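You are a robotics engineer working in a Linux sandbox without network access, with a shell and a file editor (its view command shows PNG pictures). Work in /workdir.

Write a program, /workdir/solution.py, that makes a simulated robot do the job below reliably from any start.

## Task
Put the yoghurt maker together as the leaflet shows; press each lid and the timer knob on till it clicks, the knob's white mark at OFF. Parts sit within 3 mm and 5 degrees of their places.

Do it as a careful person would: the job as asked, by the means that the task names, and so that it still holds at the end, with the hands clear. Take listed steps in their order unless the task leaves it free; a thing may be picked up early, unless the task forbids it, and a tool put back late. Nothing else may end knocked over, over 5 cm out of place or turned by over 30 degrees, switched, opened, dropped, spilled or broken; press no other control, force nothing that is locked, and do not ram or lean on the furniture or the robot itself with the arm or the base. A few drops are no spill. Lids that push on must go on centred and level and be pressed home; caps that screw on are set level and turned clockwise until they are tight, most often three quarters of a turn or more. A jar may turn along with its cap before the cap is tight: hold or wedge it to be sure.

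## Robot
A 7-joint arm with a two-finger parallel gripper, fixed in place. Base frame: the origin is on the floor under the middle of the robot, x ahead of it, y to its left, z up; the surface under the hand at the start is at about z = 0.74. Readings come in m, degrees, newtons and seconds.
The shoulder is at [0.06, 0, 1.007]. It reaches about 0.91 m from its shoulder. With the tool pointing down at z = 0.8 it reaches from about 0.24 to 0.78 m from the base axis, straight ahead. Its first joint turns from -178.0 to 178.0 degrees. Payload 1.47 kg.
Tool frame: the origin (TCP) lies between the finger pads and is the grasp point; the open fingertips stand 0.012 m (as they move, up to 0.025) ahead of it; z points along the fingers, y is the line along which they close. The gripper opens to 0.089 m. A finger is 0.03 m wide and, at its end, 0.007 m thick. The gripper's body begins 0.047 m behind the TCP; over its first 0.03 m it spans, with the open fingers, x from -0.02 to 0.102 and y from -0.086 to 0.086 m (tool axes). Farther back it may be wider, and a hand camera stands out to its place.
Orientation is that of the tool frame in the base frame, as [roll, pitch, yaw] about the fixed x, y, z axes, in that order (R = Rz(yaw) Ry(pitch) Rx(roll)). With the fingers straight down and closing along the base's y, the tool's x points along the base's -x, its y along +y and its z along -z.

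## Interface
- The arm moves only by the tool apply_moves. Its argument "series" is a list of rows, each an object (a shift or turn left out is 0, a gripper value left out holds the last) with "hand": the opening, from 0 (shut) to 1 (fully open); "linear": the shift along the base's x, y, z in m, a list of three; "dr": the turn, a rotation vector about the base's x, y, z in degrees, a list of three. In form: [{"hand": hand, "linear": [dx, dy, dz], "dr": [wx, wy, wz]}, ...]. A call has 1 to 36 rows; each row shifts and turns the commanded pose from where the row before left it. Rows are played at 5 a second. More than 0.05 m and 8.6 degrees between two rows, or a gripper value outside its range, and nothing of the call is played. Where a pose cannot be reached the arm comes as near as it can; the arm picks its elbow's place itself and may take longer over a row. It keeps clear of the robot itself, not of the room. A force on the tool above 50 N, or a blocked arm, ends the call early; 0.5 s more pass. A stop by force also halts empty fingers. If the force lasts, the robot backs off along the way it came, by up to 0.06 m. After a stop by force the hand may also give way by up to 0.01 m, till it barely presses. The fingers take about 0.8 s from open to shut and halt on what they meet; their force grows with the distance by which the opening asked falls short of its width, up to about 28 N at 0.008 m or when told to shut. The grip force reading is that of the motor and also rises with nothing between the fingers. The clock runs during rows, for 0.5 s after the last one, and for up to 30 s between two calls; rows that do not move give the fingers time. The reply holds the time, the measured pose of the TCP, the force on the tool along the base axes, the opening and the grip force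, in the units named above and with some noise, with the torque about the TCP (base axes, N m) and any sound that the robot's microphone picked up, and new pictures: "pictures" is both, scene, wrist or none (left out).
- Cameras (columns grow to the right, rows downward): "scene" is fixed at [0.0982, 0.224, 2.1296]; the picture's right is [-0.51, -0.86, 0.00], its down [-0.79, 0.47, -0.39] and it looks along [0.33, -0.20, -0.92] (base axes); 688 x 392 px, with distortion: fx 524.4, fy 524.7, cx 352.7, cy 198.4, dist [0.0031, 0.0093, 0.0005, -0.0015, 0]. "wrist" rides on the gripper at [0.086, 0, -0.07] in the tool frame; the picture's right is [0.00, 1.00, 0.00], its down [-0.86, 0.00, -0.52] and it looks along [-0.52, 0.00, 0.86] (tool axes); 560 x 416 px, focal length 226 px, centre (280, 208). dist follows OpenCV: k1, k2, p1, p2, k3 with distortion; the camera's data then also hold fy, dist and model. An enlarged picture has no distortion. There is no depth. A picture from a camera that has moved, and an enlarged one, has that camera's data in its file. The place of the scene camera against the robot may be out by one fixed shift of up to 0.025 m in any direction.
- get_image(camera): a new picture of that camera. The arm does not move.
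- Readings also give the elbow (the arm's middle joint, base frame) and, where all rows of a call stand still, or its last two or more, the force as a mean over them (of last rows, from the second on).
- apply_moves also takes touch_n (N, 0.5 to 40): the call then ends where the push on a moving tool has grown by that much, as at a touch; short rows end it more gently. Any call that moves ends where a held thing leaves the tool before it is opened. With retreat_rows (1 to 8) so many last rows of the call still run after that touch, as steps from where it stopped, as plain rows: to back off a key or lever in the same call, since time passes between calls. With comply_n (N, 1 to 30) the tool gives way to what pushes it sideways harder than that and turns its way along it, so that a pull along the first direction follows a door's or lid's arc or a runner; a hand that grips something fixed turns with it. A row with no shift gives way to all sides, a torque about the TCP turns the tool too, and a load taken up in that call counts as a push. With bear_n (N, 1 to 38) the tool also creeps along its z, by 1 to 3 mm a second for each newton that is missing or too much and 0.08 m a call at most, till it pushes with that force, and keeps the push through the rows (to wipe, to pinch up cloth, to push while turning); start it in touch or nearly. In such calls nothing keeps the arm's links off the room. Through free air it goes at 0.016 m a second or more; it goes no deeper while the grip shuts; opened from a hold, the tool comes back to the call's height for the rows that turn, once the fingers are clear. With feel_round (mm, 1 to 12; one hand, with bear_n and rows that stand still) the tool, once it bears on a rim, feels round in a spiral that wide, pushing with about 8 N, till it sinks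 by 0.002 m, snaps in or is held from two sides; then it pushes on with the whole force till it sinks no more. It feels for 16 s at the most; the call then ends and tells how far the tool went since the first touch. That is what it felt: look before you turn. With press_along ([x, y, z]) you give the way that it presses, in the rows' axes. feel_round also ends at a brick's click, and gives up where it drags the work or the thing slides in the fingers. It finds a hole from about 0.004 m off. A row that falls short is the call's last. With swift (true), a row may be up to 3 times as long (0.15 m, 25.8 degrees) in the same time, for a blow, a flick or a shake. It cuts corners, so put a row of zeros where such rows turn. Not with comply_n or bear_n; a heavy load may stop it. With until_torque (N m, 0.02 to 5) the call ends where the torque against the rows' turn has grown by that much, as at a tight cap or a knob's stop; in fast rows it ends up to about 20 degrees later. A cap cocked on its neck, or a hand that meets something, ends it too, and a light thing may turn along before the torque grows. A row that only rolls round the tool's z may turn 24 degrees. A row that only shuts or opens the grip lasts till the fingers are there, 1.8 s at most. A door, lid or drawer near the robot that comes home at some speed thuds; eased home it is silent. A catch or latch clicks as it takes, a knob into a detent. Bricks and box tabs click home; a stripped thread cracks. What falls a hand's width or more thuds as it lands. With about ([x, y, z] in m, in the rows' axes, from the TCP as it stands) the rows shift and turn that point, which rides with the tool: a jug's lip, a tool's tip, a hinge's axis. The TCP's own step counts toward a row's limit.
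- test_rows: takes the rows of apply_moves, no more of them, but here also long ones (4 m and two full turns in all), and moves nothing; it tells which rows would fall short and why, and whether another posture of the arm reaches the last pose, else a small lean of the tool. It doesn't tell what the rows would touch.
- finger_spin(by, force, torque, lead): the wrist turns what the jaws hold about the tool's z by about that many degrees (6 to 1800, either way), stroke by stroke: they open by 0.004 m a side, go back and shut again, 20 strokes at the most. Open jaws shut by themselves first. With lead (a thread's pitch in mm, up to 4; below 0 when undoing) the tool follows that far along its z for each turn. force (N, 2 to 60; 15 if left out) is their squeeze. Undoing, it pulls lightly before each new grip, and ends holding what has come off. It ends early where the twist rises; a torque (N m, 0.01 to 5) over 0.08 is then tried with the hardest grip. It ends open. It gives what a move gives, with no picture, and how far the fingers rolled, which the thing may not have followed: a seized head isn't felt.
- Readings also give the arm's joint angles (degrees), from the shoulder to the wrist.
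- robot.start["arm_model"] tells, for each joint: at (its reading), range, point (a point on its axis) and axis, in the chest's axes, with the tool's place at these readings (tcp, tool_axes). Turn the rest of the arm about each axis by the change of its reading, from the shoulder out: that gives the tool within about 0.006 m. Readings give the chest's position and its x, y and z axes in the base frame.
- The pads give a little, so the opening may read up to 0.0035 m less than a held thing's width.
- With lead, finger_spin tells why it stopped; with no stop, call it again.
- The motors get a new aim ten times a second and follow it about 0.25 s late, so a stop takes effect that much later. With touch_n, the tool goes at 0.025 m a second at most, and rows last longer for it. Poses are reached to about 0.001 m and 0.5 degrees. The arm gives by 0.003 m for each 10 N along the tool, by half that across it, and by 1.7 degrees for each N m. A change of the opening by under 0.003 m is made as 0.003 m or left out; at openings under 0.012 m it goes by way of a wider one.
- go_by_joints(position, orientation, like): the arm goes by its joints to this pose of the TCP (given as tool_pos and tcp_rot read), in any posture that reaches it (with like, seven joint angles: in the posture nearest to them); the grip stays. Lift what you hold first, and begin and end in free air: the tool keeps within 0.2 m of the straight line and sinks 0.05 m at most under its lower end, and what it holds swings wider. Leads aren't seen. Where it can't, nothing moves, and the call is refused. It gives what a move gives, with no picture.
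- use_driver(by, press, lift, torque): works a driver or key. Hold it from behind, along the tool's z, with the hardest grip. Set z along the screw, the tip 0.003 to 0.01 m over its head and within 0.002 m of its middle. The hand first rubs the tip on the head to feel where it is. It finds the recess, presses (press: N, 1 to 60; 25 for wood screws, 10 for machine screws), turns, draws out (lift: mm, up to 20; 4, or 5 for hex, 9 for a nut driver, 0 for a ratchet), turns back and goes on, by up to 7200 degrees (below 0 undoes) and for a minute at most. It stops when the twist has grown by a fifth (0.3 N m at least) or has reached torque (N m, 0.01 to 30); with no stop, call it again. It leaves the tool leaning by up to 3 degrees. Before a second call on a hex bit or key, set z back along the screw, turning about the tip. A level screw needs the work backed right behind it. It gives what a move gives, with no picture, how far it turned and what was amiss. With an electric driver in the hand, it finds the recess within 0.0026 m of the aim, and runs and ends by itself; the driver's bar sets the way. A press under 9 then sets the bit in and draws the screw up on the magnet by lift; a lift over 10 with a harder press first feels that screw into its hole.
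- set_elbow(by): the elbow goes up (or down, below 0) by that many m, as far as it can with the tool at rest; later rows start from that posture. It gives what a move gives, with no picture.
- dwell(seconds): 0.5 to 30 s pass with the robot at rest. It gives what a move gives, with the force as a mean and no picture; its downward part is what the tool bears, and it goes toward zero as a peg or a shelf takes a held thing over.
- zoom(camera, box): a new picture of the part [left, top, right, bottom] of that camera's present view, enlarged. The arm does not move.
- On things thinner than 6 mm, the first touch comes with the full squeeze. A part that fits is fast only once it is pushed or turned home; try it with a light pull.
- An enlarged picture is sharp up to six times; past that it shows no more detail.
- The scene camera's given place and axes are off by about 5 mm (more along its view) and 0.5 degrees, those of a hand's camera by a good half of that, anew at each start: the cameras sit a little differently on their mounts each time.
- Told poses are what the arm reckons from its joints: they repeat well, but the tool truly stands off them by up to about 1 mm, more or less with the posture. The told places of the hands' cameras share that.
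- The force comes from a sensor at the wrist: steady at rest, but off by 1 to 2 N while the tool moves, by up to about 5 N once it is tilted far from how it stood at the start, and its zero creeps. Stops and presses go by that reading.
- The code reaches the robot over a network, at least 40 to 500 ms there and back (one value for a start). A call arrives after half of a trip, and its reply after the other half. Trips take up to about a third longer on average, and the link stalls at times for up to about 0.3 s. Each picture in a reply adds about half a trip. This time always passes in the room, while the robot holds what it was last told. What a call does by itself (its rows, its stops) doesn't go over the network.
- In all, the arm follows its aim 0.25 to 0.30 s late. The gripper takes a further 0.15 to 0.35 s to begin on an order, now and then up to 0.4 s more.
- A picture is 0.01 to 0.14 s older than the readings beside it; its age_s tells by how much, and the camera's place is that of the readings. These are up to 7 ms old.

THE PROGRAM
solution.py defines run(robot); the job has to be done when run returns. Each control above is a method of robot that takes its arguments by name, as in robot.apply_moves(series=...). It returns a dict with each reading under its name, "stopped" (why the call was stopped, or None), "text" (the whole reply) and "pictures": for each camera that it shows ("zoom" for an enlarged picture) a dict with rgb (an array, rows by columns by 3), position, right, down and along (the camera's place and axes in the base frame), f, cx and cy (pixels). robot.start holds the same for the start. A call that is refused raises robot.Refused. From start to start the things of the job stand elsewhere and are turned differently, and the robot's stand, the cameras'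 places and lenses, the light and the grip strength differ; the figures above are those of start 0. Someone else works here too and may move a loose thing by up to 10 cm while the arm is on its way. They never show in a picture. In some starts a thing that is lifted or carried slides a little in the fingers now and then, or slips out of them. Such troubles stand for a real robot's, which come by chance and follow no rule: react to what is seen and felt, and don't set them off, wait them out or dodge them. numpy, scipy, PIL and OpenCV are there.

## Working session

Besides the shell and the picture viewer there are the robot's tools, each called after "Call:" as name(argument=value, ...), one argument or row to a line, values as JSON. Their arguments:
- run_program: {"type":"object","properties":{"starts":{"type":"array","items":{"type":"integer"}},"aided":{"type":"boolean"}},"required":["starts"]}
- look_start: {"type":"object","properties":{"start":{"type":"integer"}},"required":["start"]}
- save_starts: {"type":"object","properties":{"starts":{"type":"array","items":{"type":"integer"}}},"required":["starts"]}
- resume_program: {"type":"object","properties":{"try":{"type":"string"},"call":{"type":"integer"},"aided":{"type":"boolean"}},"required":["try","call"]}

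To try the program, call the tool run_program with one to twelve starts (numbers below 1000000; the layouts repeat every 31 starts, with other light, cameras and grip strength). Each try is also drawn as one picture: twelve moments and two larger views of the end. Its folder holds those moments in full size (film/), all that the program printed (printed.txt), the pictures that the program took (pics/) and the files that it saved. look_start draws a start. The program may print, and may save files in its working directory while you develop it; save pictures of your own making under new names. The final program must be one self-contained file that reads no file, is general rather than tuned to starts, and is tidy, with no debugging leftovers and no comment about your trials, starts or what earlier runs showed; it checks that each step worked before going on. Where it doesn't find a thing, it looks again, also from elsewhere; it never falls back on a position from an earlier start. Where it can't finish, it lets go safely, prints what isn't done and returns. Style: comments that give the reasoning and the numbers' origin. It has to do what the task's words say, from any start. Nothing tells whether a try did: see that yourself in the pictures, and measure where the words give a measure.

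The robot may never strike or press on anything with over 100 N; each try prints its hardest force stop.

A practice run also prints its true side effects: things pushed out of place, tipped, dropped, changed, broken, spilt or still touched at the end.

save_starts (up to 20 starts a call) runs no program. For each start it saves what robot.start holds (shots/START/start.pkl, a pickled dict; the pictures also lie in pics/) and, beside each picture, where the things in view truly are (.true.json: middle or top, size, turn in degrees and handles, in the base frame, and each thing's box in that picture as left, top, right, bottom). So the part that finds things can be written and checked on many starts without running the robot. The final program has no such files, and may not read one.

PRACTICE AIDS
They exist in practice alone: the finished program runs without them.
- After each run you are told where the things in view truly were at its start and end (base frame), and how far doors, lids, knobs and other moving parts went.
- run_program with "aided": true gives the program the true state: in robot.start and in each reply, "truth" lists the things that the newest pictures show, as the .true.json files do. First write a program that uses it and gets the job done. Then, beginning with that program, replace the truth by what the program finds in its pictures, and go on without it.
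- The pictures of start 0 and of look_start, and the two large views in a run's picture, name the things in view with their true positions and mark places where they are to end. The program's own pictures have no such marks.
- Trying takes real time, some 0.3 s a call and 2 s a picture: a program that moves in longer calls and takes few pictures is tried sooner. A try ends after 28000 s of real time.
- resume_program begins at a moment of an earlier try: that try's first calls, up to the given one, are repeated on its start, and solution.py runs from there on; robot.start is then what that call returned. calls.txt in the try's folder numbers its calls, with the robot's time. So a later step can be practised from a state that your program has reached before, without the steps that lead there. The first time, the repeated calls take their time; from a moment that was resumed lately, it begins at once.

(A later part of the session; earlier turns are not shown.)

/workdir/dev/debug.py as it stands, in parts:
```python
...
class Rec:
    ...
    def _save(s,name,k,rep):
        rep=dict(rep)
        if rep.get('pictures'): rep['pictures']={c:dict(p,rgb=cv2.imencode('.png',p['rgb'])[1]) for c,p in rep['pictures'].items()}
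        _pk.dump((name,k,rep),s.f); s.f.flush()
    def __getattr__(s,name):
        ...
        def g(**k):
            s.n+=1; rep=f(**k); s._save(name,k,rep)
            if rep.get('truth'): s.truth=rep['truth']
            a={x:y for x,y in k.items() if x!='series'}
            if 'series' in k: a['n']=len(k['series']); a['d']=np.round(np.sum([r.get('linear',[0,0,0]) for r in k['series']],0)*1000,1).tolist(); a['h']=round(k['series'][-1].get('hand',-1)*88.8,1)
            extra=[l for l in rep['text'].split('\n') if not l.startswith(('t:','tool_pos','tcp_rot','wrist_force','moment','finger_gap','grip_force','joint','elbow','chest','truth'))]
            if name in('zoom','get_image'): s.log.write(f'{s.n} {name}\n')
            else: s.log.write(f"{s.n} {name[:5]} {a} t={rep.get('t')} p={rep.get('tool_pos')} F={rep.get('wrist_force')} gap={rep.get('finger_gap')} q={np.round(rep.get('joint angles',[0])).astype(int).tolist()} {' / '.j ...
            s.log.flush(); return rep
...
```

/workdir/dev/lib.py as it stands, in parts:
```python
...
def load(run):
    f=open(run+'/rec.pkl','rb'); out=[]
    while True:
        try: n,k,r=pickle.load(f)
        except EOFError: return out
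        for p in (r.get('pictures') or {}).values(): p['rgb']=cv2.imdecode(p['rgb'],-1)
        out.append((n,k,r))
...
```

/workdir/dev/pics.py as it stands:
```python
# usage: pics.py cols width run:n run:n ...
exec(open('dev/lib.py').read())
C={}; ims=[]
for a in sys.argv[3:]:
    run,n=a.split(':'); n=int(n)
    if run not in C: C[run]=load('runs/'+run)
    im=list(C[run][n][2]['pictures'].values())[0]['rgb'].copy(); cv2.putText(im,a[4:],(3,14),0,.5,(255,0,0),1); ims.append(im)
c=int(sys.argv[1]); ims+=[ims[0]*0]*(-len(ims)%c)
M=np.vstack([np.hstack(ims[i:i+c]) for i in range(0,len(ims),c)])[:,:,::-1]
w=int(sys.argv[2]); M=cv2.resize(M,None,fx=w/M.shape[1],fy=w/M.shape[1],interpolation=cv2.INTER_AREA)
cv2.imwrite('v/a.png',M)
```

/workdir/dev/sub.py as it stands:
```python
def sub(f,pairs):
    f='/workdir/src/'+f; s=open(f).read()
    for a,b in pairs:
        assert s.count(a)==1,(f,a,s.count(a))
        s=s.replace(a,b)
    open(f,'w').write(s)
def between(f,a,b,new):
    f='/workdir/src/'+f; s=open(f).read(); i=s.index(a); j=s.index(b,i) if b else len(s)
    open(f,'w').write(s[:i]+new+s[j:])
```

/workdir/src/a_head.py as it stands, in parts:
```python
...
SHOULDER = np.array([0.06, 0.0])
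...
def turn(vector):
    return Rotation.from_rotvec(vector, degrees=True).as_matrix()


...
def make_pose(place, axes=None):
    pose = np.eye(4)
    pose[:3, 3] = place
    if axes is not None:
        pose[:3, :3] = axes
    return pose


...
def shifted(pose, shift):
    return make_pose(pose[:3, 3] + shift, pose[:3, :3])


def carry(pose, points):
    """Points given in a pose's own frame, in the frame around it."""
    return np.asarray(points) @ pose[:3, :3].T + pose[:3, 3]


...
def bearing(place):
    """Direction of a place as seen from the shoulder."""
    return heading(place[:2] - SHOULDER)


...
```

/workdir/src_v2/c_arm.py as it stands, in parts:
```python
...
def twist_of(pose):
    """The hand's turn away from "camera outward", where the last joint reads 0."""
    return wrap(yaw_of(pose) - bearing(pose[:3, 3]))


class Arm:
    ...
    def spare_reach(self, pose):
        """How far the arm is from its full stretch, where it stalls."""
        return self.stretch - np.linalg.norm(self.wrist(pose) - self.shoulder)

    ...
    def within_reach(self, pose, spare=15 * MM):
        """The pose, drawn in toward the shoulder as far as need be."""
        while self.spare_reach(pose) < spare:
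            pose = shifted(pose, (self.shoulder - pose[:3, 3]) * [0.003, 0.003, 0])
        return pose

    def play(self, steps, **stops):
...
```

```bash
cd /workdir; cat dev/sum.sh; cat dev/lib.py; cat dev/t8.py; for d in runs/020_*; do echo "== $d"; ls $d; done | head -40
```

```text
#!/bin/bash
# summary of a dev run
grep -E "DROP|Looking|ASIDE|PUT|FOUND|ADOPT|PLAN|Not done|together|final|Trace|Error|MOVED|OFF" runs/$1/out.txt | cut -c1-${2:-135} | sed 's/  */ /g'
import json,glob,pickle,time,sys
for f in ('a_head','b_vision'): exec(compile(open(f'/workdir/src/{f}.py').read(),f,'exec'))
np.set_printoptions(precision=2,suppress=True,linewidth=200)
def raw(f):
    f=f.replace('.png','').replace('.json','')
    d=json.load(open(f+'.json')); d={k:(np.array(v) if isinstance(v,list) else v) for k,v in d.items()}
    d['rgb']=cv2.imread(f+'.png')[:,:,::-1].copy(); return d
NAME={'rack':'rack','jar':'jar','lid':'lid','cover':'dome','knob':'knob','base':'base','leaflet':'leaflet'}
def truth(T):
    out={}
    for t in T:
        n=NAME.get(t['name'].split()[-1]); c=np.array(t['centre'],float); c[2]=t['foot_top_z'][0]
        if n=='base': a=np.radians(t['yaw']-90); c[:2]-=0.0272*np.array([np.cos(a),np.sin(a)])
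        out.setdefault(n,[]).append(upright(c,t['yaw']-90))
    return out
def overlay(pic,kind,pose):
    im=pic.rgb.astype(np.uint8).copy(); pts,_=outline(pic,kind,pose)
    for p in pic.project(carry(pose,pts)): cv2.circle(im,(int(p[0]),int(p[1])),1,(255,0,0),-1)
    return im
MS=np.array([3*MM]*3+[0.4]*3)
def load(run):
    f=open(run+'/rec.pkl','rb'); out=[]
    while True:
        try: n,k,r=pickle.load(f)
        except EOFError: return out
        for p in (r.get('pictures') or {}).values(): p['rgb']=cv2.imdecode(p['rgb'],-1)
        out.append((n,k,r))
def alltruth(R):
    T={}
    for n,k,r in R:
        for name,ps in truth(r.get('truth') or []).items():
            for p in ps:
                L=T.setdefault(name,[])
                if all(apart(p,q)>0.01 for q in L): L.append(p)
    return T
KN={k.name:k for k in KINDS}; KN[None]=None
class Run:
    def __init__(s,run):
        s.d=sorted(glob.glob(f'runs/{run}*'))[0]; s.R=load(s.d); s.base,s.m,s.tc=pickle.load(open(s.d+'/cal.pkl','rb')); s.K={}
        f=open(s.d+'/keep.pkl','rb')
        while True:
            try: k=pickle.load(f); s.K[k[-1]]=k
            except EOFError: break
    def pic(s,n):
        gap=[x[2]['finger_gap'] for x in s.R[:n] if 'finger_gap' in x[2]][-1]
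        return Picture(list(s.R[n][2]['pictures'].values())[0],s.m,gap,s.tc)
exec(open('dev/lib.py').read())
for f in ('c_arm','d_plan','e_job'): exec(compile(open(f'/workdir/src/{f}.py').read(),f,'exec'))
def note(*a): pass
class FR: pass
def world(run,g):
    r=Run(run); g=[i for i,x in enumerate(r.R) if x[0]=='get_image'][0]; fr=FR(); fr.start=r.R[0][2]; arm=Arm(fr)
    tv=TopView([r.pic(i) for i in (g,g+2,g+4)],r.base[2,3]); lf=tv.find_leaflet(r.base)
    parts=[(k,p) for k in KINDS for p in tv.find(k,k.count,r.base,0.3)]
    return r,arm,tv,lf,parts
rng=np.random.default_rng(int(sys.argv[1]))
for run in sys.argv[2:]:
    r,arm,tv,lf,parts=world(run,3); table=r.base[2,3]
    for kind,lean in ((JAR,90),(JAR,90),(JAR,90),(JAR,180),(LID,180),(LID,180),(LID,90),(KNOB,90),(KNOB,180),(JAR,0),(RACK,0),(DOME,0)):
        others=[(k,p) for k,p in parts if KINDS.index(k)>=KINDS.index(kind)]
        me=[p for k,p in others if k is kind][rng.integers(sum(k is kind for k,_ in others))]; others=[(k,p) for k,p in others if p is not me]
        room=Room(arm,table,r.base,lf,others)
        for _ in range(100):
            pl=me[:3,3]+np.append(rng.normal(size=2)*0.06,0)
            if room.clearance(pl[None])[0]>kind.radius+0.005+(0.012 if kind is JAR else 0): break
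        part=settled(kind,make_pose(pl,turn(UP*rng.uniform(0,360))@turn([0,lean,0])),table)
        out=f'{run} {kind.name} {lean} R={np.linalg.norm(pl[:2]-SHOULDER):.2f} dir={wrap(heading(part[:,2])-bearing(pl)):.0f}:'
        t0=time.time()
        for stage in range(4):
            plan=plan_lifting(kind,part,room,rng,0)
            if not plan: out+=' NOPLAN'; break
            hand,w=plan; held=np.linalg.inv(hand)@part
            goal=plan_putting(kind,held,w,room,tv.margin,rng)
            st=lambda h:f'{np.degrees(np.arcsin(h[2,0])):.0f}/{twist_of(h):.0f}'
            if goal is None: out+=' NOPUT'; break
            out+=f' [{st(hand)} w{w*1000:.0f} -> {st(goal@np.linalg.inv(held))} R={np.linalg.norm(goal[:2,3]-SHOULDER):.2f} lean {lean_of(goal):.0f}]'
            part=settled(kind,goal,table)
            if lean_of(part)<1: break
        print(out,f'{time.time()-t0:.1f}s')
== runs/020_start33
keep.pkl
log.txt
out.txt
pics
printed.txt
rec.pkl
solution.py
== runs/020_start35
cal.pkl
calls.txt
film
film.png
keep.pkl
log.txt
out.txt
pics
printed.txt
rec.pkl
solution.py
== runs/020_start36
keep.pkl
log.txt
out.txt
pics
printed.txt
rec.pkl
solution.py
== runs/020_start38
keep.pkl
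log.txt
out.txt
pics
printed.txt
rec.pkl
solution.py
== runs/020_start39
keep.pkl
log.txt
out.txt
```

```bash
cd /workdir; cat > dev/t11.py <<'EOF'
exec(open('dev/lib.py').read())
exec(open('src/c_arm.py').read())
def P(r): return make_pose(r['tool_pos'],Rotation.from_euler('xyz',r['tcp_rot'],degrees=True).as_matrix())
def st(p): return f"R{np.linalg.norm(p[:2,3]-SHOULDER):.2f} b{bearing(p[:3,3]):4.0f} z{p[2,3]:.2f} tilt{np.degrees(np.arcsin(p[2,0])):4.0f} tw{twist_of(p):5.0f}"
import re
for d in sorted(glob.glob('runs/01[3-9]*')+glob.glob('runs/020*')):
    try: f=open(d+'/rec.pkl','rb')
    except: continue
    R=[]
    while True:
        try: n,k,r=pickle.load(f); r.pop('pictures',None); R.append((n,k,r))
        except Exception: break
    last=None
    for n,k,r in R:
        if n=='go_by_joints':
            a,b=P(last),P(r)
            if abs(a[2,0]-b[2,0])>0.3: print(d[5:],'OK ',st(a),'->',st(b),np.round(last['joint angles']).astype(int),np.round(r['joint angles']).astype(int))
        if 'tool_pos' in r: last=r
EOF
python3 dev/t11.py | cut -c1-230 | tail -50; for s in 33 35 38 39 44; do n=$(grep -m1 -B1 refused runs/020_start$s/out.txt | head -1 | sed 's/^\[\([0-9]*\)\].*/\1/'); grep -E "^($((n+1))|$((n+5))) " runs/020_start$s/log.txt | cut -c1-220; done
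```

```text
020_start36 OK  R0.54 b -38 z0.96 tilt -28 tw   -8 -> R0.56 b -37 z0.96 tilt  62 tw  -46 [-39  43   0  56   3 109   7] [ 12   8 -36 126 -83  46 124]
020_start36 OK  R0.56 b -37 z0.96 tilt  62 tw  -47 -> R0.57 b -39 z0.96 tilt   0 tw   -0 [ 13   8 -37 127 -83  46 124] [-36  20  -4  92   1  67  -1]
020_start36 OK  R0.58 b -40 z0.97 tilt -28 tw  -44 -> R0.57 b -24 z0.96 tilt  62 tw    0 [-46  47  -4  48  20 108  38] [-23  10   0 146   0 -37   0]
020_start36 OK  R0.57 b -24 z0.96 tilt  62 tw   -0 -> R0.58 b -24 z0.96 tilt   0 tw    0 [-22  10  -2 146   1 -38   0] [-23  22  -1  91   0  68   0]
020_start36 OK  R0.51 b   2 z1.08 tilt  -0 tw   -2 -> R0.52 b  38 z1.12 tilt  22 tw    0 [-10   6  13  91  -1  83   3] [ 36  -9   1 109   1  58  -1]
020_start36 OK  R0.40 b   7 z1.08 tilt   0 tw  152 -> R0.52 b  38 z1.12 tilt  22 tw   -0 [  42  -18  -30  114   -9   82 -144] [ 38  -9   0 109   0  58   0]
020_start36 OK  R0.25 b  -9 z1.02 tilt  14 tw   15 -> R0.31 b  14 z1.01 tilt -28 tw   18 [ 11 -57 -32 150   2  77 -20] [ 22  -9  -3 120  -6  97 -12]
020_start38 OK  R0.45 b  50 z1.08 tilt   0 tw  130 -> R0.52 b  38 z1.12 tilt  22 tw   -0 [  49   -6    1  105    0   81 -130] [ 34  -9   4 109   1  58  -1]
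020_start38 OK  R0.58 b  -6 z1.08 tilt   0 tw  -19 -> R0.52 b -38 z1.12 tilt  22 tw    0 [ 12  25 -26  67  11  90  13] [-36  -9  -2 109   0  58   0]
020_start38 OK  R0.57 b   2 z1.08 tilt  -0 tw  -11 -> R0.52 b  38 z1.12 tilt  22 tw   -0 [-15  21  23  72  -8  88  16] [ 37  -9   1 109   0  58   0]
020_start38 OK  R0.29 b -12 z1.08 tilt  -0 tw   -0 -> R0.52 b -38 z1.12 tilt  22 tw    0 [ 10 -38 -16 130  -9  87  11] [-36  -9  -2 109   0  58   0]
020_start38 OK  R0.60 b -23 z1.08 tilt  75 tw    0 -> R0.61 b -44 z1.07 tilt  10 tw  -70 [-15   4  -9 139  -2 -37   2] [-31  26 -14  67  -4  84  71]
020_start38 OK  R0.56 b -40 z1.03 tilt  13 tw    3 -> R0.57 b -30 z0.97 tilt -26 tw -106 [-40   9 -12 100  33  68 -29] [ 12   6 -48 120  44  35  74]
020_start39 OK  R0.49 b -49 z1.08 tilt  -0 tw -131 -> R0.52 b -38 z1.12 tilt  22 tw   -0 [-47   2  -2  96   0  82 131] [-36  -9  -2 109   0  58   0]
020_start39 OK  R0.58 b -10 z1.08 tilt   0 tw  -27 -> R0.52 b -38 z1.12 tilt  22 tw   -0 [-16  21   9  71  -3  87  28] [-33  -9  -5 109  -1  58   1]
020_start39 OK  R0.58 b  -8 z1.08 tilt   0 tw   -1 -> R0.52 b -38 z1.12 tilt  22 tw   -0 [-8 21  0 71  0 88  2] [-36  -9  -2 109   0  58   0]
020_start39 OK  R0.35 b -18 z1.08 tilt   0 tw   -0 -> R0.52 b -38 z1.12 tilt  22 tw   -0 [-27 -25   7 122   3  82  -3] [-35  -9  -2 109   0  58   0]
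020_start39 OK  R0.55 b -14 z1.00 tilt  43 tw   10 -> R0.61 b -35 z0.98 tilt -12 tw   -0 [-71 -11  60 140  14   2 -13] [-35  42   0  53   0  97   0]
020_start39 OK  R0.45 b -45 z1.08 tilt   0 tw   -0 -> R0.52 b -38 z1.12 tilt  22 tw   -0 [-32  -7 -12 106  -1  80   1] [-37  -9  -1 109  -1  58   0]
020_start39 OK  R0.42 b -69 z1.03 tilt  14 tw    6 -> R0.47 b -58 z0.97 tilt -28 tw  -71 [-56 -17 -24 127  24  66 -30] [-72  10   3 105  24  81  53]
020_start41 OK  R0.45 b  38 z1.08 tilt   0 tw  142 -> R0.52 b  38 z1.12 tilt  22 tw    0 [  38   -6    0  105    0   81 -142] [ 34  -9   4 109   0  58   0]
020_start41 OK  R0.57 b   7 z1.08 tilt  -0 tw   -0 -> R0.52 b  38 z1.12 tilt  22 tw   -0 [ 19  21 -16  72   6  88  -3] [ 37  -9   0 109   0  58   0]
020_start41 OK  R0.58 b -24 z1.08 tilt   0 tw   -0 -> R0.52 b -38 z1.12 tilt  22 tw   -0 [ -8  23 -22  70   8  88  -5] [-37  -9   0 110   0  57   0]
020_start41 OK  R0.56 b -26 z1.03 tilt  13 tw    3 -> R0.61 b -16 z0.97 tilt -28 tw   61 [-47  11  12  98  28  67 -26] [  2  49 -20  48  -9 100 -59]
020_start41 OK  R0.61 b -16 z0.97 tilt -28 tw   61 -> R0.58 b -27 z0.98 tilt  62 tw    0 [  1  48 -18  49 -10 100 -58] [-30   9   2 142   0 -33  -1]
020_start41 OK  R0.58 b -27 z0.98 tilt  62 tw   -1 -> R0.60 b -27 z0.99 tilt   0 tw   -0 [-25   9  -2 142   1 -34   0] [-27  25   0  80   0  75   0]
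020_start41 OK  R0.51 b   8 z1.08 tilt   0 tw   -6 -> R0.52 b  38 z1.12 tilt  22 tw    0 [-4  7 13 91 -1 83  7] [ 36  -9   1 109   1  58  -1]
020_start41 OK  R0.43 b  35 z1.08 tilt   0 tw   -0 -> R0.52 b  38 z1.12 tilt  22 tw   -0 [ 32 -10   3 109   0  81   0] [ 33  -9   4 109   1  58   0]
020_start41 OK  R0.51 b  20 z1.08 tilt  -0 tw  -23 -> R0.52 b  38 z1.12 tilt  22 tw   -0 [27  6 -8 91  1 83 22] [ 36  -9   2 109   0  58   0]
020_start41 OK  R0.51 b   8 z1.08 tilt  -0 tw   24 -> R0.52 b  38 z1.12 tilt  22 tw    0 [  6   6   3  91  -1  83 -23] [ 35  -9   2 109   1  58   0]
020_start41 OK  R0.51 b  31 z1.02 tilt  14 tw    4 -> R0.55 b  41 z1.00 tilt -28 tw  -30 [ 20   1   0 111  32  66 -31] [ 29  44  12  48   5 114  30]
020_start41 OK  R0.55 b  41 z1.01 tilt -28 tw  -30 -> R0.54 b -19 z1.00 tilt  64 tw   47 [ 29  43  12  49   5 113  30] [ -14    0  -22  129   83   54 -120]
020_start41 OK  R0.54 b -19 z1.00 tilt  62 tw   47 -> R0.56 b -18 z1.00 tilt   0 tw   -0 [ -14    0  -21  128   82   52 -119] [-17  16  -1  90   0  74   0]
020_start41 OK  R0.57 b -16 z1.00 tilt -28 tw   44 -> R0.58 b -23 z1.00 tilt  62 tw    0 [ -9  43   1  49 -18 110 -39] [-30   5   8 142   2 -29  -2]
020_start41 OK  R0.58 b -23 z1.00 tilt  62 tw   -0 -> R0.60 b -23 z1.00 tilt   0 tw   -0 [-29   5   6 142  -1 -29   0] [-23  25   0  78   0  77   0]
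020_start44 OK  R0.41 b -20 z1.08 tilt  -0 tw -160 -> R0.52 b -38 z1.12 tilt  22 tw    0 [-45 -16  22 113   6  81 155] [-36  -9  -2 109   0  58   0]
020_start44 OK  R0.62 b  -9 z0.99 tilt  -8 tw   43 -> R0.56 b -51 z0.97 tilt  57 tw   -0 [-12  38   9  58 -11  90 -38] [-58   3   8 147   1 -27  -1]
020_start44 OK  R0.56 b -51 z0.97 tilt  57 tw   -0 -> R0.57 b -51 z0.99 tilt   0 tw   -0 [-55   3   5 147   1 -27  -1] [-52  19   2  88  -1  73   1]
020_start45 OK  R0.40 b  10 z1.08 tilt  -0 tw  170 -> R0.52 b  38 z1.12 tilt  22 tw   -0 [  92  -40  -58  111  -33   92 -140] [ 38  -9   0 109   0  58   0]
020_start45 OK  R0.61 b   0 z1.08 tilt   0 tw    3 -> R0.52 b  38 z1.12 tilt  22 tw   -0 [ 14  33 -24  56  12  94  -9] [ 37  -9   1 109   0  58   0]
020_start45 OK  R0.61 b   2 z1.08 tilt   0 tw  -16 -> R0.52 b  38 z1.12 tilt  22 tw   -0 [-2 31  6 56 -3 93 17] [ 37  -9   1 109   0  58   0]
020_start45 OK  R0.54 b -10 z1.08 tilt   0 tw  -28 -> R0.52 b -38 z1.12 tilt  22 tw    0 [ 11  14 -25  83   6  85  24] [-36  -9  -2 109   0  58   0]
020_start45 OK  R0.47 b -36 z1.08 tilt  74 tw    1 -> R0.52 b -38 z1.12 tilt  22 tw    0 [-37 -21   1 163   0 -37   0] [-37  -9  -1 109   0  58   0]
020_start45 OK  R0.59 b   6 z1.08 tilt  -0 tw  -66 -> R0.52 b  38 z1.12 tilt  22 tw    0 [12 25 -9 65  4 90 63] [ 37  -9   1 109   0  58   0]
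020_start45 OK  R0.54 b -39 z1.03 tilt -28 tw  -90 -> R0.58 b -27 z0.97 tilt  62 tw    0 [ -6  25 -57  87  46  92  62] [-23   9  -4 142  -1 -34   1]
020_start45 OK  R0.58 b -27 z1.08 tilt  62 tw   -0 -> R0.61 b -44 z1.07 tilt  10 tw  -70 [-26  -5  -3 138  -7 -14   6] [-30  26 -14  68  -3  84  71]
020_start45 OK  R0.55 b   2 z1.08 tilt  -1 tw   -2 -> R0.52 b  38 z1.12 tilt  22 tw    0 [-3 15  6 79 -2 86  3] [ 37  -9   1 109   0  58   0]
020_start45 OK  R0.64 b  -1 z1.08 tilt   0 tw   -1 -> R0.52 b -38 z1.12 tilt  22 tw   -0 [  5  43 -16  37  11 101  -3] [-37  -9  -1 109   0  58   0]
020_start45 OK  R0.55 b   2 z1.08 tilt   0 tw   -2 -> R0.52 b  38 z1.12 tilt  22 tw   -0 [-21  16  28  80  -8  86   7] [ 36  -9   1 109   0  58   0]
020_start45 OK  R0.31 b -15 z1.08 tilt  -0 tw    5 -> R0.52 b -38 z1.12 tilt  22 tw    0 [ 11 -34 -18 127 -10  86   6] [-36  -9  -1 109   0  58   0]
169 apply {'n': 4, 'd': [-63.4, 46.0, 60.0], 'h': 44.0} t=299.8 p=[0.5619, -0.3642, 0.9751] F=[0.3, -1.2, -0.2] gap=0.0528 q=[-30, 17, -14, 101, 35, 50, 107] 
173 apply {'n': 3, 'd': [-0.5, 0.3, 60.0], 'h': 44.0} t=303.8 p=[0.5606, -0.3643, 1.0353] F=[0.6, -0.9, -0.5] gap=0.0528 q=[-29, 15, -16, 95, 32, 58, 112] 
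238 apply {'n': 2, 'd': [0.0, 0.0, 60.0], 'h': 44.0} t=367.4 p=[0.476, -0.1809, 0.9719] F=[-0.5, -0.3, -0.9] gap=0.0528 q=[-8, 12, -6, 102, -18, 87, -42] 
242 apply {'n': 3, 'd': [0.0, 0.0, 60.0], 'h': 44.0} t=370.9 p=[0.4762, -0.1809, 1.0325] F=[-0.3, -0.5, -0.3] gap=0.0528 q=[-7, 11, -6, 94, -18, 96, -44] 
220 apply {'n': 2, 'd': [0.0, 0.0, 60.0], 'h': 44.0} t=407.2 p=[0.5676, -0.3077, 0.974] F=[0.8, -0.3, -0.8] gap=0.0527 q=[9, 12, -47, 116, 50, 38, 70] 
224 apply {'n': 3, 'd': [0.0, 0.0, 60.0], 'h': 44.0} t=411.2 p=[0.5676, -0.3086, 1.034] F=[0.9, -0.2, -0.7] gap=0.0527 q=[11, 6, -50, 111, 39, 43, 80] 
383 apply {'n': 3, 'd': [0.0, 0.0, 60.0], 'h': 44.0} t=612.8 p=[0.3099, -0.3942, 0.9727] F=[0.2, 0.1, -0.7] gap=0.0528 q=[-73, 10, 4, 106, 24, 81, 53] 
387 apply {'n': 2, 'd': [0.0, 0.0, 60.0], 'h': 44.0} t=615.4 p=[0.3095, -0.3948, 1.0329] F=[0.2, 0.1, -0.8] gap=0.0528 q=[-72, 8, 3, 98, 23, 90, 56] 
224 apply {'n': 2, 'd': [0.0, 0.0, 60.0], 'h': 44.0} t=380.5 p=[0.4821, -0.3219, 0.9742] F=[0.9, -0.2, -1.0] gap=0.054 q=[-41, 15, -8, 99, 31, 75, 66] 
228 apply {'n': 2, 'd': [0.0, 0.0, 60.0], 'h': 44.0} t=383.9 p=[0.4823, -0.3219, 1.0348] F=[0.8, -0.4, -0.9] gap=0.054 q=[-41, 14, -9, 92, 30, 83, 70] 
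```

```bash
cd /workdir; cat > dev/t12.py <<'EOF'
exec(open('dev/lib.py').read())
f=open('runs/020_start41/rec.pkl','rb'); S=pickle.load(f)[2]; M=S['arm_model']; print({k:v for k,v in M.items() if k in('at','range')})
def fk(q):
    T=np.eye(4)
    for a,a0,p,ax in zip(q,M['at'],M['point'],M['axis']):
        R=turn(np.array(ax)*(a-a0)); T=T@make_pose(np.array(p)-R@p,R)
    return carry(T,M['tcp'])+S['chest position']
def path(a,b):
    a,b=np.array(a,float),np.array(b,float); P=np.array([fk(a+(b-a)*s) for s in np.linspace(0,1,41)])
    d=P[-1]-P[0]; t=((P-P[0])@d/(d@d)).clip(0,1)
    return f"sink {(min(P[0,2],P[-1,2])-P[:,2].min())*1000:.0f} dev {np.linalg.norm(P-P[0]-t[:,None]*d,axis=1).max()*1000:.0f} end {P[-1]}"
print('refused')
for a,b in (([-30,17,-14,101,35,50,107],-37),([-29,15,-16,95,32,58,112],-28),([-8,12,-6,102,-18,87,-42],-23),([-7,11,-6,94,-18,96,-44],-23),([9,12,-47,116,50,38,70],-30),([-73,10,4,106,24,81,53],-35),([-41,15,-8,99,31,75,66],-30),([-41,14,-9,92,30,83,70],-30)):
    print(path(a,[b,9,0,143,0,-34,0]))
print('ok')
for a,b in (([1,48,-18,49,-10,100,-58],[-30,9,2,142,0,-33,-1]),([-6,25,-57,87,46,92,62],[-23,9,-4,142,-1,-34,1]),([-46,47,-4,48,20,108,38],[-23,10,0,146,0,-37,0]),([-9,43,1,49,-18,110,-39],[-30,5,8,142,2,-29,-2]),([-12,38,9,58,-11,90,-38],[-58,3,8,147,1,-27,-1])):
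    print(path(a,b))
EOF
python3 dev/t12.py; grep -n "ASIDE" runs/020_start3[358]/out.txt | head; sed -n '/^169 /,/^180 /p' runs/020_start33/log.txt | cut -c1-200
```

```text
{'at': [37.79, -6.09, -0.02, 109.32, 0.0, 76.74, -142.23], 'range': [[-175.0, 175.0], [-116.0, 118.0], [-175.0, 175.0], [-3.0, 181.0], [-175.0, 175.0], [-95.0, 178.0], [-175.0, 175.0]]}
refused
sink 32 dev 67 end [ 0.52 -0.35  0.97]
sink 11 dev 64 end [ 0.57 -0.27  0.97]
sink 65 dev 78 end [ 0.59 -0.23  0.97]
sink 44 dev 61 end [ 0.59 -0.23  0.97]
sink 35 dev 70 end [ 0.56 -0.29  0.97]
sink 61 dev 98 end [ 0.54 -0.33  0.97]
sink 54 dev 88 end [ 0.56 -0.29  0.97]
sink 32 dev 96 end [ 0.56 -0.29  0.97]
ok
sink 55 dev 103 end [ 0.58 -0.27  0.98]
sink 63 dev 136 end [ 0.58 -0.26  0.98]
sink 56 dev 116 end [ 0.58 -0.22  0.95]
sink 54 dev 107 end [ 0.6  -0.22  1.  ]
sink 16 dev 106 end [ 0.41 -0.43  0.97]
runs/020_start33/out.txt:85:[160] ASIDE jar [ 0.67 -0.4   0.77] 90.0 tilt 28.0 twist -133.69 0.05
runs/020_start35/out.txt:87:[176] ASIDE jar [ 0.76 -0.45  0.74] 0.0 tilt 36.0 twist 2.74 0.05
runs/020_start35/out.txt:122:[229] ASIDE jar [ 0.44 -0.2   0.77] 90.0 tilt 28.0 twist 55.56 0.05
runs/020_start38/out.txt:17:[52] ASIDE rack [ 0.65 -0.13  0.78] 23.18 tilt 0.0 twist -66.92 0.02
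runs/020_start38/out.txt:99:[211] ASIDE jar [ 0.61 -0.29  0.77] 90.0 tilt 33.93 twist -104.7 0.05
169 apply {'n': 4, 'd': [-63.4, 46.0, 60.0], 'h': 44.0} t=299.8 p=[0.5619, -0.3642, 0.9751] F=[0.3, -1.2, -0.2] gap=0.0528 q=[-30, 17, -14, 101, 35, 50, 107] 
171 apply {'n': 2, 'd': [0.0, 0.0, 0.0], 'h': 44.0} t=301.3 p=[0.5622, -0.3646, 0.9752] F=[0.3, -1.3, -0.2] gap=0.0528 q=[-30, 18, -14, 100, 35, 50, 107] mean force: [0.24, -1.12, -0.31]
172 zoom
173 apply {'n': 3, 'd': [-0.5, 0.3, 60.0], 'h': 44.0} t=303.8 p=[0.5606, -0.3643, 1.0353] F=[0.6, -0.9, -0.5] gap=0.0528 q=[-29, 15, -16, 95, 32, 58, 112] 
175 apply {'n': 2, 'd': [0.0, 0.0, 0.0], 'h': 44.0} t=305.4 p=[0.5607, -0.3643, 1.0349] F=[0.5, -1.0, -0.1] gap=0.0528 q=[-29, 15, -16, 95, 32, 57, 112] mean force: [0.4, -1.08, -0.38]
176 zoom
177 apply {'n': 3, 'd': [0.0, 0.0, 60.0], 'h': 44.0} t=308.1 p=[0.5611, -0.3638, 1.0954] F=[0.2, -0.9, -0.3] gap=0.0528 q=[-30, 14, -16, 86, 29, 66, 116] 
179 apply {'n': 2, 'd': [0.0, 0.0, 0.0], 'h': 44.0} t=309.5 p=[0.5613, -0.3636, 1.0954] F=[0.2, -0.9, -0.1] gap=0.0528 q=[-30, 14, -16, 86, 29, 66, 116] mean force: [0.28, -1.05, -0.24]
180 zoom
```

```bash
cd /workdir; python3 - <<'EOF'
exec(open('/workdir/dev/sub.py').read())
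sub('c_arm.py',[('''        while self.spare_reach(pose) < spare:
            pose = shifted(pose, (self.shoulder - pose[:3, 3]) * [0.003, 0.003, 0])
        return pose
''','''        for _ in range(250):    # by half the way at the most
            if self.spare_reach(pose) >= spare:
                break
            pose = shifted(pose, (self.shoulder - pose[:3, 3]) * [0.003, 0.003, 0])
        return pose
''')])
EOF
dev/sum.sh 020_start35 170 | tail -50; dev/sum.sh 020_start39 170 | head -40
```

```text
Looking again: injected.
[544] FOUND dome None
Looking again: the dome is not where it was seen.
[563] FOUND dome None
[574] FOUND dome None
Looking again: the dome is not where it was seen.
[593] FOUND dome None
[604] FOUND dome None
Looking again: the dome is not where it was seen.
[624] FOUND dome None
Looking again: the dome is not where it was seen.
[644] FOUND dome None
Looking again: the dome is not where it was seen.
[663] FOUND dome None
[674] FOUND dome None
Looking again: the dome is not where it was seen.
[693] FOUND dome None
[704] FOUND dome None
Looking again: the dome is not where it was seen.
[724] FOUND dome None
Looking again: the dome is not where it was seen.
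[744] FOUND dome None
Looking again: the dome is not where it was seen.
[763] FOUND dome None
[774] FOUND dome None
Looking again: the dome is not where it was seen.
[793] FOUND dome None
[804] FOUND dome None
Looking again: the dome is not where it was seen.
[824] FOUND dome None
Looking again: the dome is not where it was seen.
[844] FOUND dome None
Looking again: the dome is not where it was seen.
[863] FOUND dome None
[874] FOUND dome None
Looking again: the dome is not where it was seen.
[893] FOUND dome None
[904] FOUND dome None
Looking again: the dome is not where it was seen.
[924] FOUND dome None
Looking again: the dome is not where it was seen.
[944] FOUND dome None
Looking again: the dome is not where it was seen.
[963] FOUND dome None
[974] FOUND dome None
Looking again: the dome is not where it was seen.
[993] FOUND dome None
[1004] FOUND dome None
Looking again: the dome is not where it was seen.
Not done: 1 x dome not in place; 1 x knob not in place.
[23] PLAN rack [ 0.61 -0.33] 0.0 0.0
[35] === DROP rack near [ 0.63 -0.1 0.94]
Looking again: injected.
[50] FOUND rack None
Looking again: no rack was found.
[69] FOUND rack None
Looking again: no rack was found.
[88] FOUND rack None
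Looking again: no rack was found.
[103] FOUND rack None
Looking again: no rack was found.
[118] FOUND rack None
Looking again: no rack was found.
[137] FOUND rack None
Looking again: no rack was found.
[156] FOUND rack None
Looking again: no rack was found.
[171] FOUND rack [630.64 -78.64 813.7 ] lean 0.59 err [-0.64 -0.36 0.3 ] true tilt 0
[177] FOUND rack [630.45 -78.6 813.58] lean 0.64 err [-0.45 -0.4 0.42] true tilt 0
[177] ASIDE rack [ 0.63 -0.08 0.77] 0.64 tilt 12.0 twist 11.8 0.02
[185] MOVED IN HAND [ 0.05 -0.25 3.14]
[185] PUT rack [ 0.57 -0.34] 0.06 11.88 0.03
[195] PLAN rack [ 0.57 -0.34] 0.0 0.0
[206] MOVED IN HAND [-0.18 0.01 5.76]
[227] PLAN jar [ 0.39 -0.11] 0.0 0.0
Looking again: the jar is not where it was seen.
[242] PLAN jar [ 0.33 -0.07] 0.0 0.0
[254] === DROP jar near [ 0.63 -0.11 0.93]
Looking again: injected.
[273] FOUND jar [ 596.29 -134.4 818.04] lean 57.83 err [-0.29 -1.6 -0.04] true tilt 55
[279] FOUND jar [ 595.94 -134.81 816.74] lean 56.07 err [ 0.06 -1.19 1.26] true tilt 55
[279] ASIDE jar [ 0.62 -0.14 0.8 ] 56.07 tilt 44.62 twist 9.48 0.05
[285] PUT jar [ 0.55 -0.34] 0.0 11.66 0.0
[303] FOUND jar [ 549.04 -338.03 774.84] lean 0.0 err [-1.04 0.03 0.16] true tilt 0
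[303] PLAN jar [ 0.55 -0.34] 0.0 0.0
[312] MOVED IN HAND [0.23 0.13 0.73]
[318] TRUTH OFF [ 0.61 0.86 -0.41] 3 0
[326] PLAN jar [ 0.38 -0.31] 0.0 0.0
Looking again: the part slipped out of the fingers.
[345] PLAN jar [ 0.38 -0.22] 0.0 0.0
```

```bash
cd /workdir; sed -n '/DROP dome/,+26p' runs/020_start35/out.txt | cut -c1-170; sed -n '/DROP rack/,+26p' runs/020_start39/out.txt | cut -c1-170; python3 dev/pics.py 3 560 020_start35:537 020_start35:540 020_start35:544 020_start39:46 020_start39:48 020_start39:50; sed -n '/^530 /,/^545 /p' runs/020_start35/log.txt | cut -c1-150
```

```text
[524] === DROP dome near [0.65 0.12 0.98]
Looking again: injected.
[533] survey ['dome', 'knob']
[536] locate dome [0. 0. 0.] 0.0
[544] solid dome [688.7  340.61 869.61] 96.82 0.0
[544] FOUND dome None
Looking again: the dome is not where it was seen.
[557] survey ['dome', 'knob']
[563] solid dome [631.74  69.89 827.72] 44.46 0.88
[563] FOUND dome None
[566] locate dome [0. 0. 0.] 0.0
[574] solid dome [800.99 372.28 855.06] 99.1 0.0
[574] FOUND dome None
Looking again: the dome is not where it was seen.
[587] survey ['dome', 'knob']
[593] solid dome [632.24  69.87 828.35] 45.57 0.88
[593] FOUND dome None
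[596] locate dome [0. 0. 0.] 0.0
[604] solid dome [673.12 357.12 867.89] 137.68 0.0
[604] FOUND dome None
Looking again: the dome is not where it was seen.
[613] survey ['dome', 'knob']
[616] locate dome [22.22 -2.32  0.  ] 0.01
[624] solid dome [785.67 428.72 850.36] 17.65 0.0
[624] FOUND dome None
Looking again: the dome is not where it was seen.
[633] survey ['dome', 'knob']
[35] === DROP rack near [ 0.63 -0.1   0.94]
Looking again: injected.
[44] survey ['jar', 'jar', 'jar', 'jar', 'jar', 'lid', 'lid', 'lid', 'lid', 'lid', 'dome', 'knob']
[50] solid rack [630.84 -80.19 792.03] 2.48 0.3
[50] FOUND rack None
Looking again: no rack was found.
[63] survey ['jar', 'jar', 'jar', 'jar', 'jar', 'lid', 'lid', 'lid', 'lid', 'lid', 'dome', 'knob']
[69] solid rack [630.53 -80.5  791.93] 3.16 0.3
[69] FOUND rack None
Looking again: no rack was found.
[82] survey ['jar', 'jar', 'jar', 'jar', 'jar', 'lid', 'lid', 'lid', 'lid', 'lid', 'dome', 'knob']
[88] solid rack [630.21 -79.92 792.91] 1.7 0.3
[88] FOUND rack None
Looking again: no rack was found.
[97] survey ['jar', 'jar', 'jar', 'jar', 'jar', 'lid', 'lid', 'lid', 'lid', 'lid', 'dome', 'knob']
[103] solid rack [630.54 -79.93 791.54] 2.81 0.3
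[103] FOUND rack None
Looking again: no rack was found.
[112] survey ['jar', 'jar', 'jar', 'jar', 'jar', 'lid', 'lid', 'lid', 'lid', 'lid', 'dome', 'knob']
[118] solid rack [630.44 -79.8  792.58] 0.36 0.3
[118] FOUND rack None
Looking again: no rack was found.
[131] survey ['jar', 'jar', 'jar', 'jar', 'jar', 'lid', 'lid', 'lid', 'lid', 'lid', 'dome', 'knob']
[137] solid rack [630.25 -80.08 792.52] 2.4 0.3
[137] FOUND rack None
Looking again: no rack was found.
[150] survey ['jar', 'jar', 'jar', 'jar', 'jar', 'lid', 'lid', 'lid', 'lid', 'lid', 'dome', 'knob']
530 apply {'n': 10, 'd': [31.9, -320.7, -0.3], 'h': 88.8} t=776.8 p=[0.5, 0.0003, 1.1204] F=[0.3, -0.4, -0.6] gap=0.0888 q=[17, -25, -14, 123, -8, 60,
531 get_image
532 apply {'n': 10, 'd': [-30.0, -320.3, -0.4], 'h': 88.8} t=779.6 p=[0.4703, -0.32, 1.1203] F=[0.1, -0.2, -0.3] gap=0.0888 q=[1, -11, -35, 109, -9, 5
533 get_image
534 apply {'n': 18, 'd': [129.6, 624.9, -140.2], 'h': 88.8} t=785.7 p=[0.5997, 0.3046, 0.9805] F=[0.4, -0.6, -0.8] gap=0.0888 q=[31, 12, -1, 109, 0, 3
535 apply {'n': 5, 'd': [137.1, 77.6, -0.4], 'h': 88.8} t=788.1 p=[0.7367, 0.3833, 0.9801] F=[0.4, -0.4, -0.7] gap=0.0888 q=[31, 48, -2, 53, 2, 54, -1
536 zoom
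537 apply {'n': 5, 'd': [-137.2, -77.7, 0.0], 'h': 88.8} t=790.0 p=[0.5986, 0.3059, 0.9796] F=[0.3, -0.6, -0.8] gap=0.0888 q=[32, 12, -2, 109, 1, 34, 
538 apply {'n': 6, 'd': [-41.9, 65.2, 44.5], 'h': 88.8} t=791.8 p=[0.5572, 0.3709, 1.0247] F=[0.1, 0.2, -1.0] gap=0.0888 q=[50, 21, -4, 86, -29, 67, 2
539 apply {'n': 4, 'd': [70.9, 53.6, -0.6], 'h': 88.8} t=793.3 p=[0.6281, 0.4235, 1.0243] F=[-0.1, 0.1, -0.8] gap=0.0888 q=[47, 45, -4, 48, -25, 78, 1
540 zoom
541 apply {'n': 5, 'd': [55.6, -71.3, 20.3], 'h': 88.8} t=795.1 p=[0.6835, 0.3538, 1.0447] F=[0.2, -0.2, -0.4] gap=0.0888 q=[27, 42, 5, 48, -4, 75, 2]
542 zoom
543 apply {'n': 5, 'd': [33.4, -86.5, -20.6], 'h': 88.8} t=796.9 p=[0.7167, 0.2673, 1.0236] F=[0.4, -0.5, -0.6] gap=0.0888 q=[6, 45, 15, 50, 17, 76, -
544 zoom
545 apply {'n': 2, 'd': [0.0, 0.0, 0.0], 'h': 88.8} t=800.7 p=[0.7168, 0.2671, 1.0237] F=[0.3, -0.5, -0.7] gap=0.0888 q=[6, 45, 15, 50, 17, 76, -12] mTraceback (most recent call last):
  File "/workdir/dev/pics.py", line 7, in <module>
    im=list(C[run][n][2]['pictures'].values())[0]['rgb'].copy(); cv2.putText(im,a[4:],(3,14),0,.5,(255,0,0),1); ims.append(im)
       ~~~~~~~~~~~~~~~~~~~~~~~~~~~~~~~~~~~~~~~^^^
IndexError: list index out of range
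```

```bash
cd /workdir; python3 dev/pics.py 3 480 020_start35:533 020_start35:542 020_start35:561 020_start39:46 020_start39:48 020_start39:50 2>&1 | tail -1; grep -E "^5(59|60|61|62|63) " runs/020_start35/log.txt | cut -c1-60
```

```text
IndexError: list index out of range
559 zoom
560 apply {'n': 6, 'd': [90.6, -82.2, 26.6], 'h': 88.8} t=82
561 zoom
562 apply {'n': 6, 'd': [-66.5, -102.2, -25.9], 'h': 88.8} t
563 zoom
```

View /workdir/v/a.png

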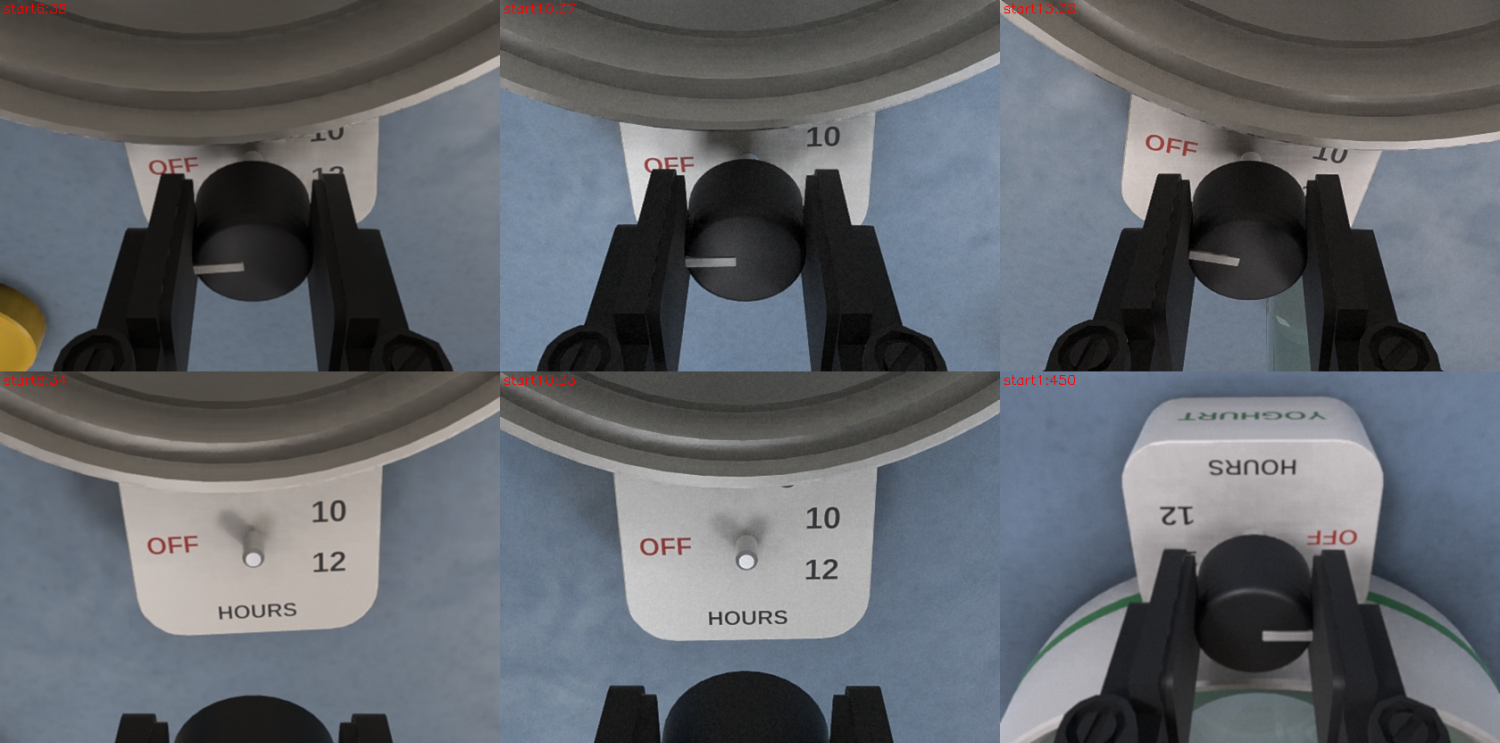

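```bash
cd /workdir; grep -E "^(4[0-9]|50) (zoom|get)" runs/020_start39/log.txt | cut -c1-60; python3 dev/pics.py 3 500 020_start35:529 020_start35:542 020_start35:561 020_start39:46 020_start39:48 020_start39:50 2>&1 | tail -1;  grep -E "^52[5-9] " runs/020_start35/log.txt | cut -c1-60; cat dev/pics.py
```

```text
40 get_image
42 get_image
44 get_image
46 zoom
48 zoom
50 zoom
IndexError: list index out of range
525 apply {'n': 2, 'd': [0.0, 0.0, 0.0], 'h': 88.8} t=768.4 
526 apply {'n': 4, 'd': [0.0, 0.0, 100.5], 'h': 88.8} t=770.
527 go_by {'position': [0.47, 0.32, 1.11995720514037], 'orie
528 apply {'n': 1, 'd': [-1.5, 0.9, 0.1], 'h': 88.8} t=773.8
529 get_image
# usage: pics.py cols width run:n run:n ...
exec(open('dev/lib.py').read())
C={}; ims=[]
for a in sys.argv[3:]:
    run,n=a.split(':'); n=int(n)
    if run not in C: C[run]=load('runs/'+run)
    im=list(C[run][n][2]['pictures'].values())[0]['rgb'].copy(); cv2.putText(im,a[4:],(3,14),0,.5,(255,0,0),1); ims.append(im)
c=int(sys.argv[1]); ims+=[ims[0]*0]*(-len(ims)%c)
M=np.vstack([np.hstack(ims[i:i+c]) for i in range(0,len(ims),c)])[:,:,::-1]
w=int(sys.argv[2]); M=cv2.resize(M,None,fx=w/M.shape[1],fy=w/M.shape[1],interpolation=cv2.INTER_AREA)
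cv2.imwrite('v/a.png',M)
```

```bash
cd /workdir; ls -la runs/020_start35 runs/020_start39 | head -30; ls runs/020_start35/pics | wc -l; ls runs/020_start35/pics | sed -n '400,410p'; df -h /workdir | tail -1
```

```text
runs/020_start35:
total 98156
drwxr-xr-x  4 agent agent     4096 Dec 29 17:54 .
drwxr-xr-x 71 agent agent     4096 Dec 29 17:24 ..
-rw-r--r--  1 agent agent      430 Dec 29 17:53 cal.pkl
-rw-r--r--  1 agent agent    22449 Jan  1  1970 calls.txt
drwxr-xr-x  2 agent agent     4096 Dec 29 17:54 film
-rw-r--r--  1 agent agent  1334678 Jan  1  1970 film.png
-rw-r--r--  1 agent agent    89610 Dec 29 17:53 keep.pkl
-rw-r--r--  1 agent agent   115293 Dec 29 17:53 log.txt
-rw-r--r--  1 agent agent    16192 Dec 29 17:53 out.txt
drwxr-xr-x  2 agent agent    20480 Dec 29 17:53 pics
-rw-r--r--  1 agent agent        0 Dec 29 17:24 printed.txt
-rw-r--r--  1 agent agent 98777618 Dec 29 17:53 rec.pkl
-rw-r--r--  1 agent agent    95067 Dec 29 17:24 solution.py

runs/020_start39:
total 48036
drwxr-xr-x  4 agent agent     4096 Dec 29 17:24 .
drwxr-xr-x 71 agent agent     4096 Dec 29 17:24 ..
drwxr-xr-x  2 agent agent    20480 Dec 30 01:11 .link
-rw-r--r--  1 agent agent    34625 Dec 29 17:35 keep.pkl
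-rw-r--r--  1 agent agent    45404 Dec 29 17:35 log.txt
-rw-r--r--  1 agent agent     9211 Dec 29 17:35 out.txt
drwxr-xr-x  2 agent agent    12288 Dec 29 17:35 pics
-rw-r--r--  1 agent agent        0 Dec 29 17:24 printed.txt
-rw-r--r--  1 agent agent 48932943 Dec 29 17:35 rec.pkl
-rw-r--r--  1 agent agent    95067 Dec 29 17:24 solution.py
672
631_wrist.png
633_wrist.json
633_wrist.png
635_wrist.json
635_wrist.png
637_wrist.json
637_wrist.png
639_wrist.json
639_wrist.png
641_zoom.json
641_zoom.png
/dev/vda        252G  6.0G   76G   8% /
```

```bash
cd /workdir; python3 - <<'EOF'
exec(open('/workdir/dev/sub.py').read())
s=open('dev/debug.py').read()
s=s.replace("s.n+=1; rep=f(**k); s._save(name,k,rep)","""s.n+=1
            try: rep=f(**k)
            except s.Refused as e: s._save('refused',k,{}); s.log.write(f'{s.n} REFUSED {name} {k} {e}\\n'); raise
            s._save(name,k,rep)""")
open('dev/debug.py','w').write(s)
exec(open('dev/lib.py').read())
R=load('runs/020_start35'); k=[i for i,x in enumerate(R) if x[0]=='get_image' and 515<i<530]; print(k)
EOF
python3 dev/pics.py 3 1500 020_start35:522 020_start35:535 020_start35:554 020_start39:46 020_start39:48 020_start39:50 2>&1 | tail -1
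```

```text
[525, 527, 529]
IndexError: list index out of range
```

```bash
cd /workdir; python3 dev/pics.py 3 1500 020_start35:525 020_start35:538 020_start35:557 020_start39:46 020_start39:48 020_start39:50 2>&1 | tail -1
```

```text
(no output)
```

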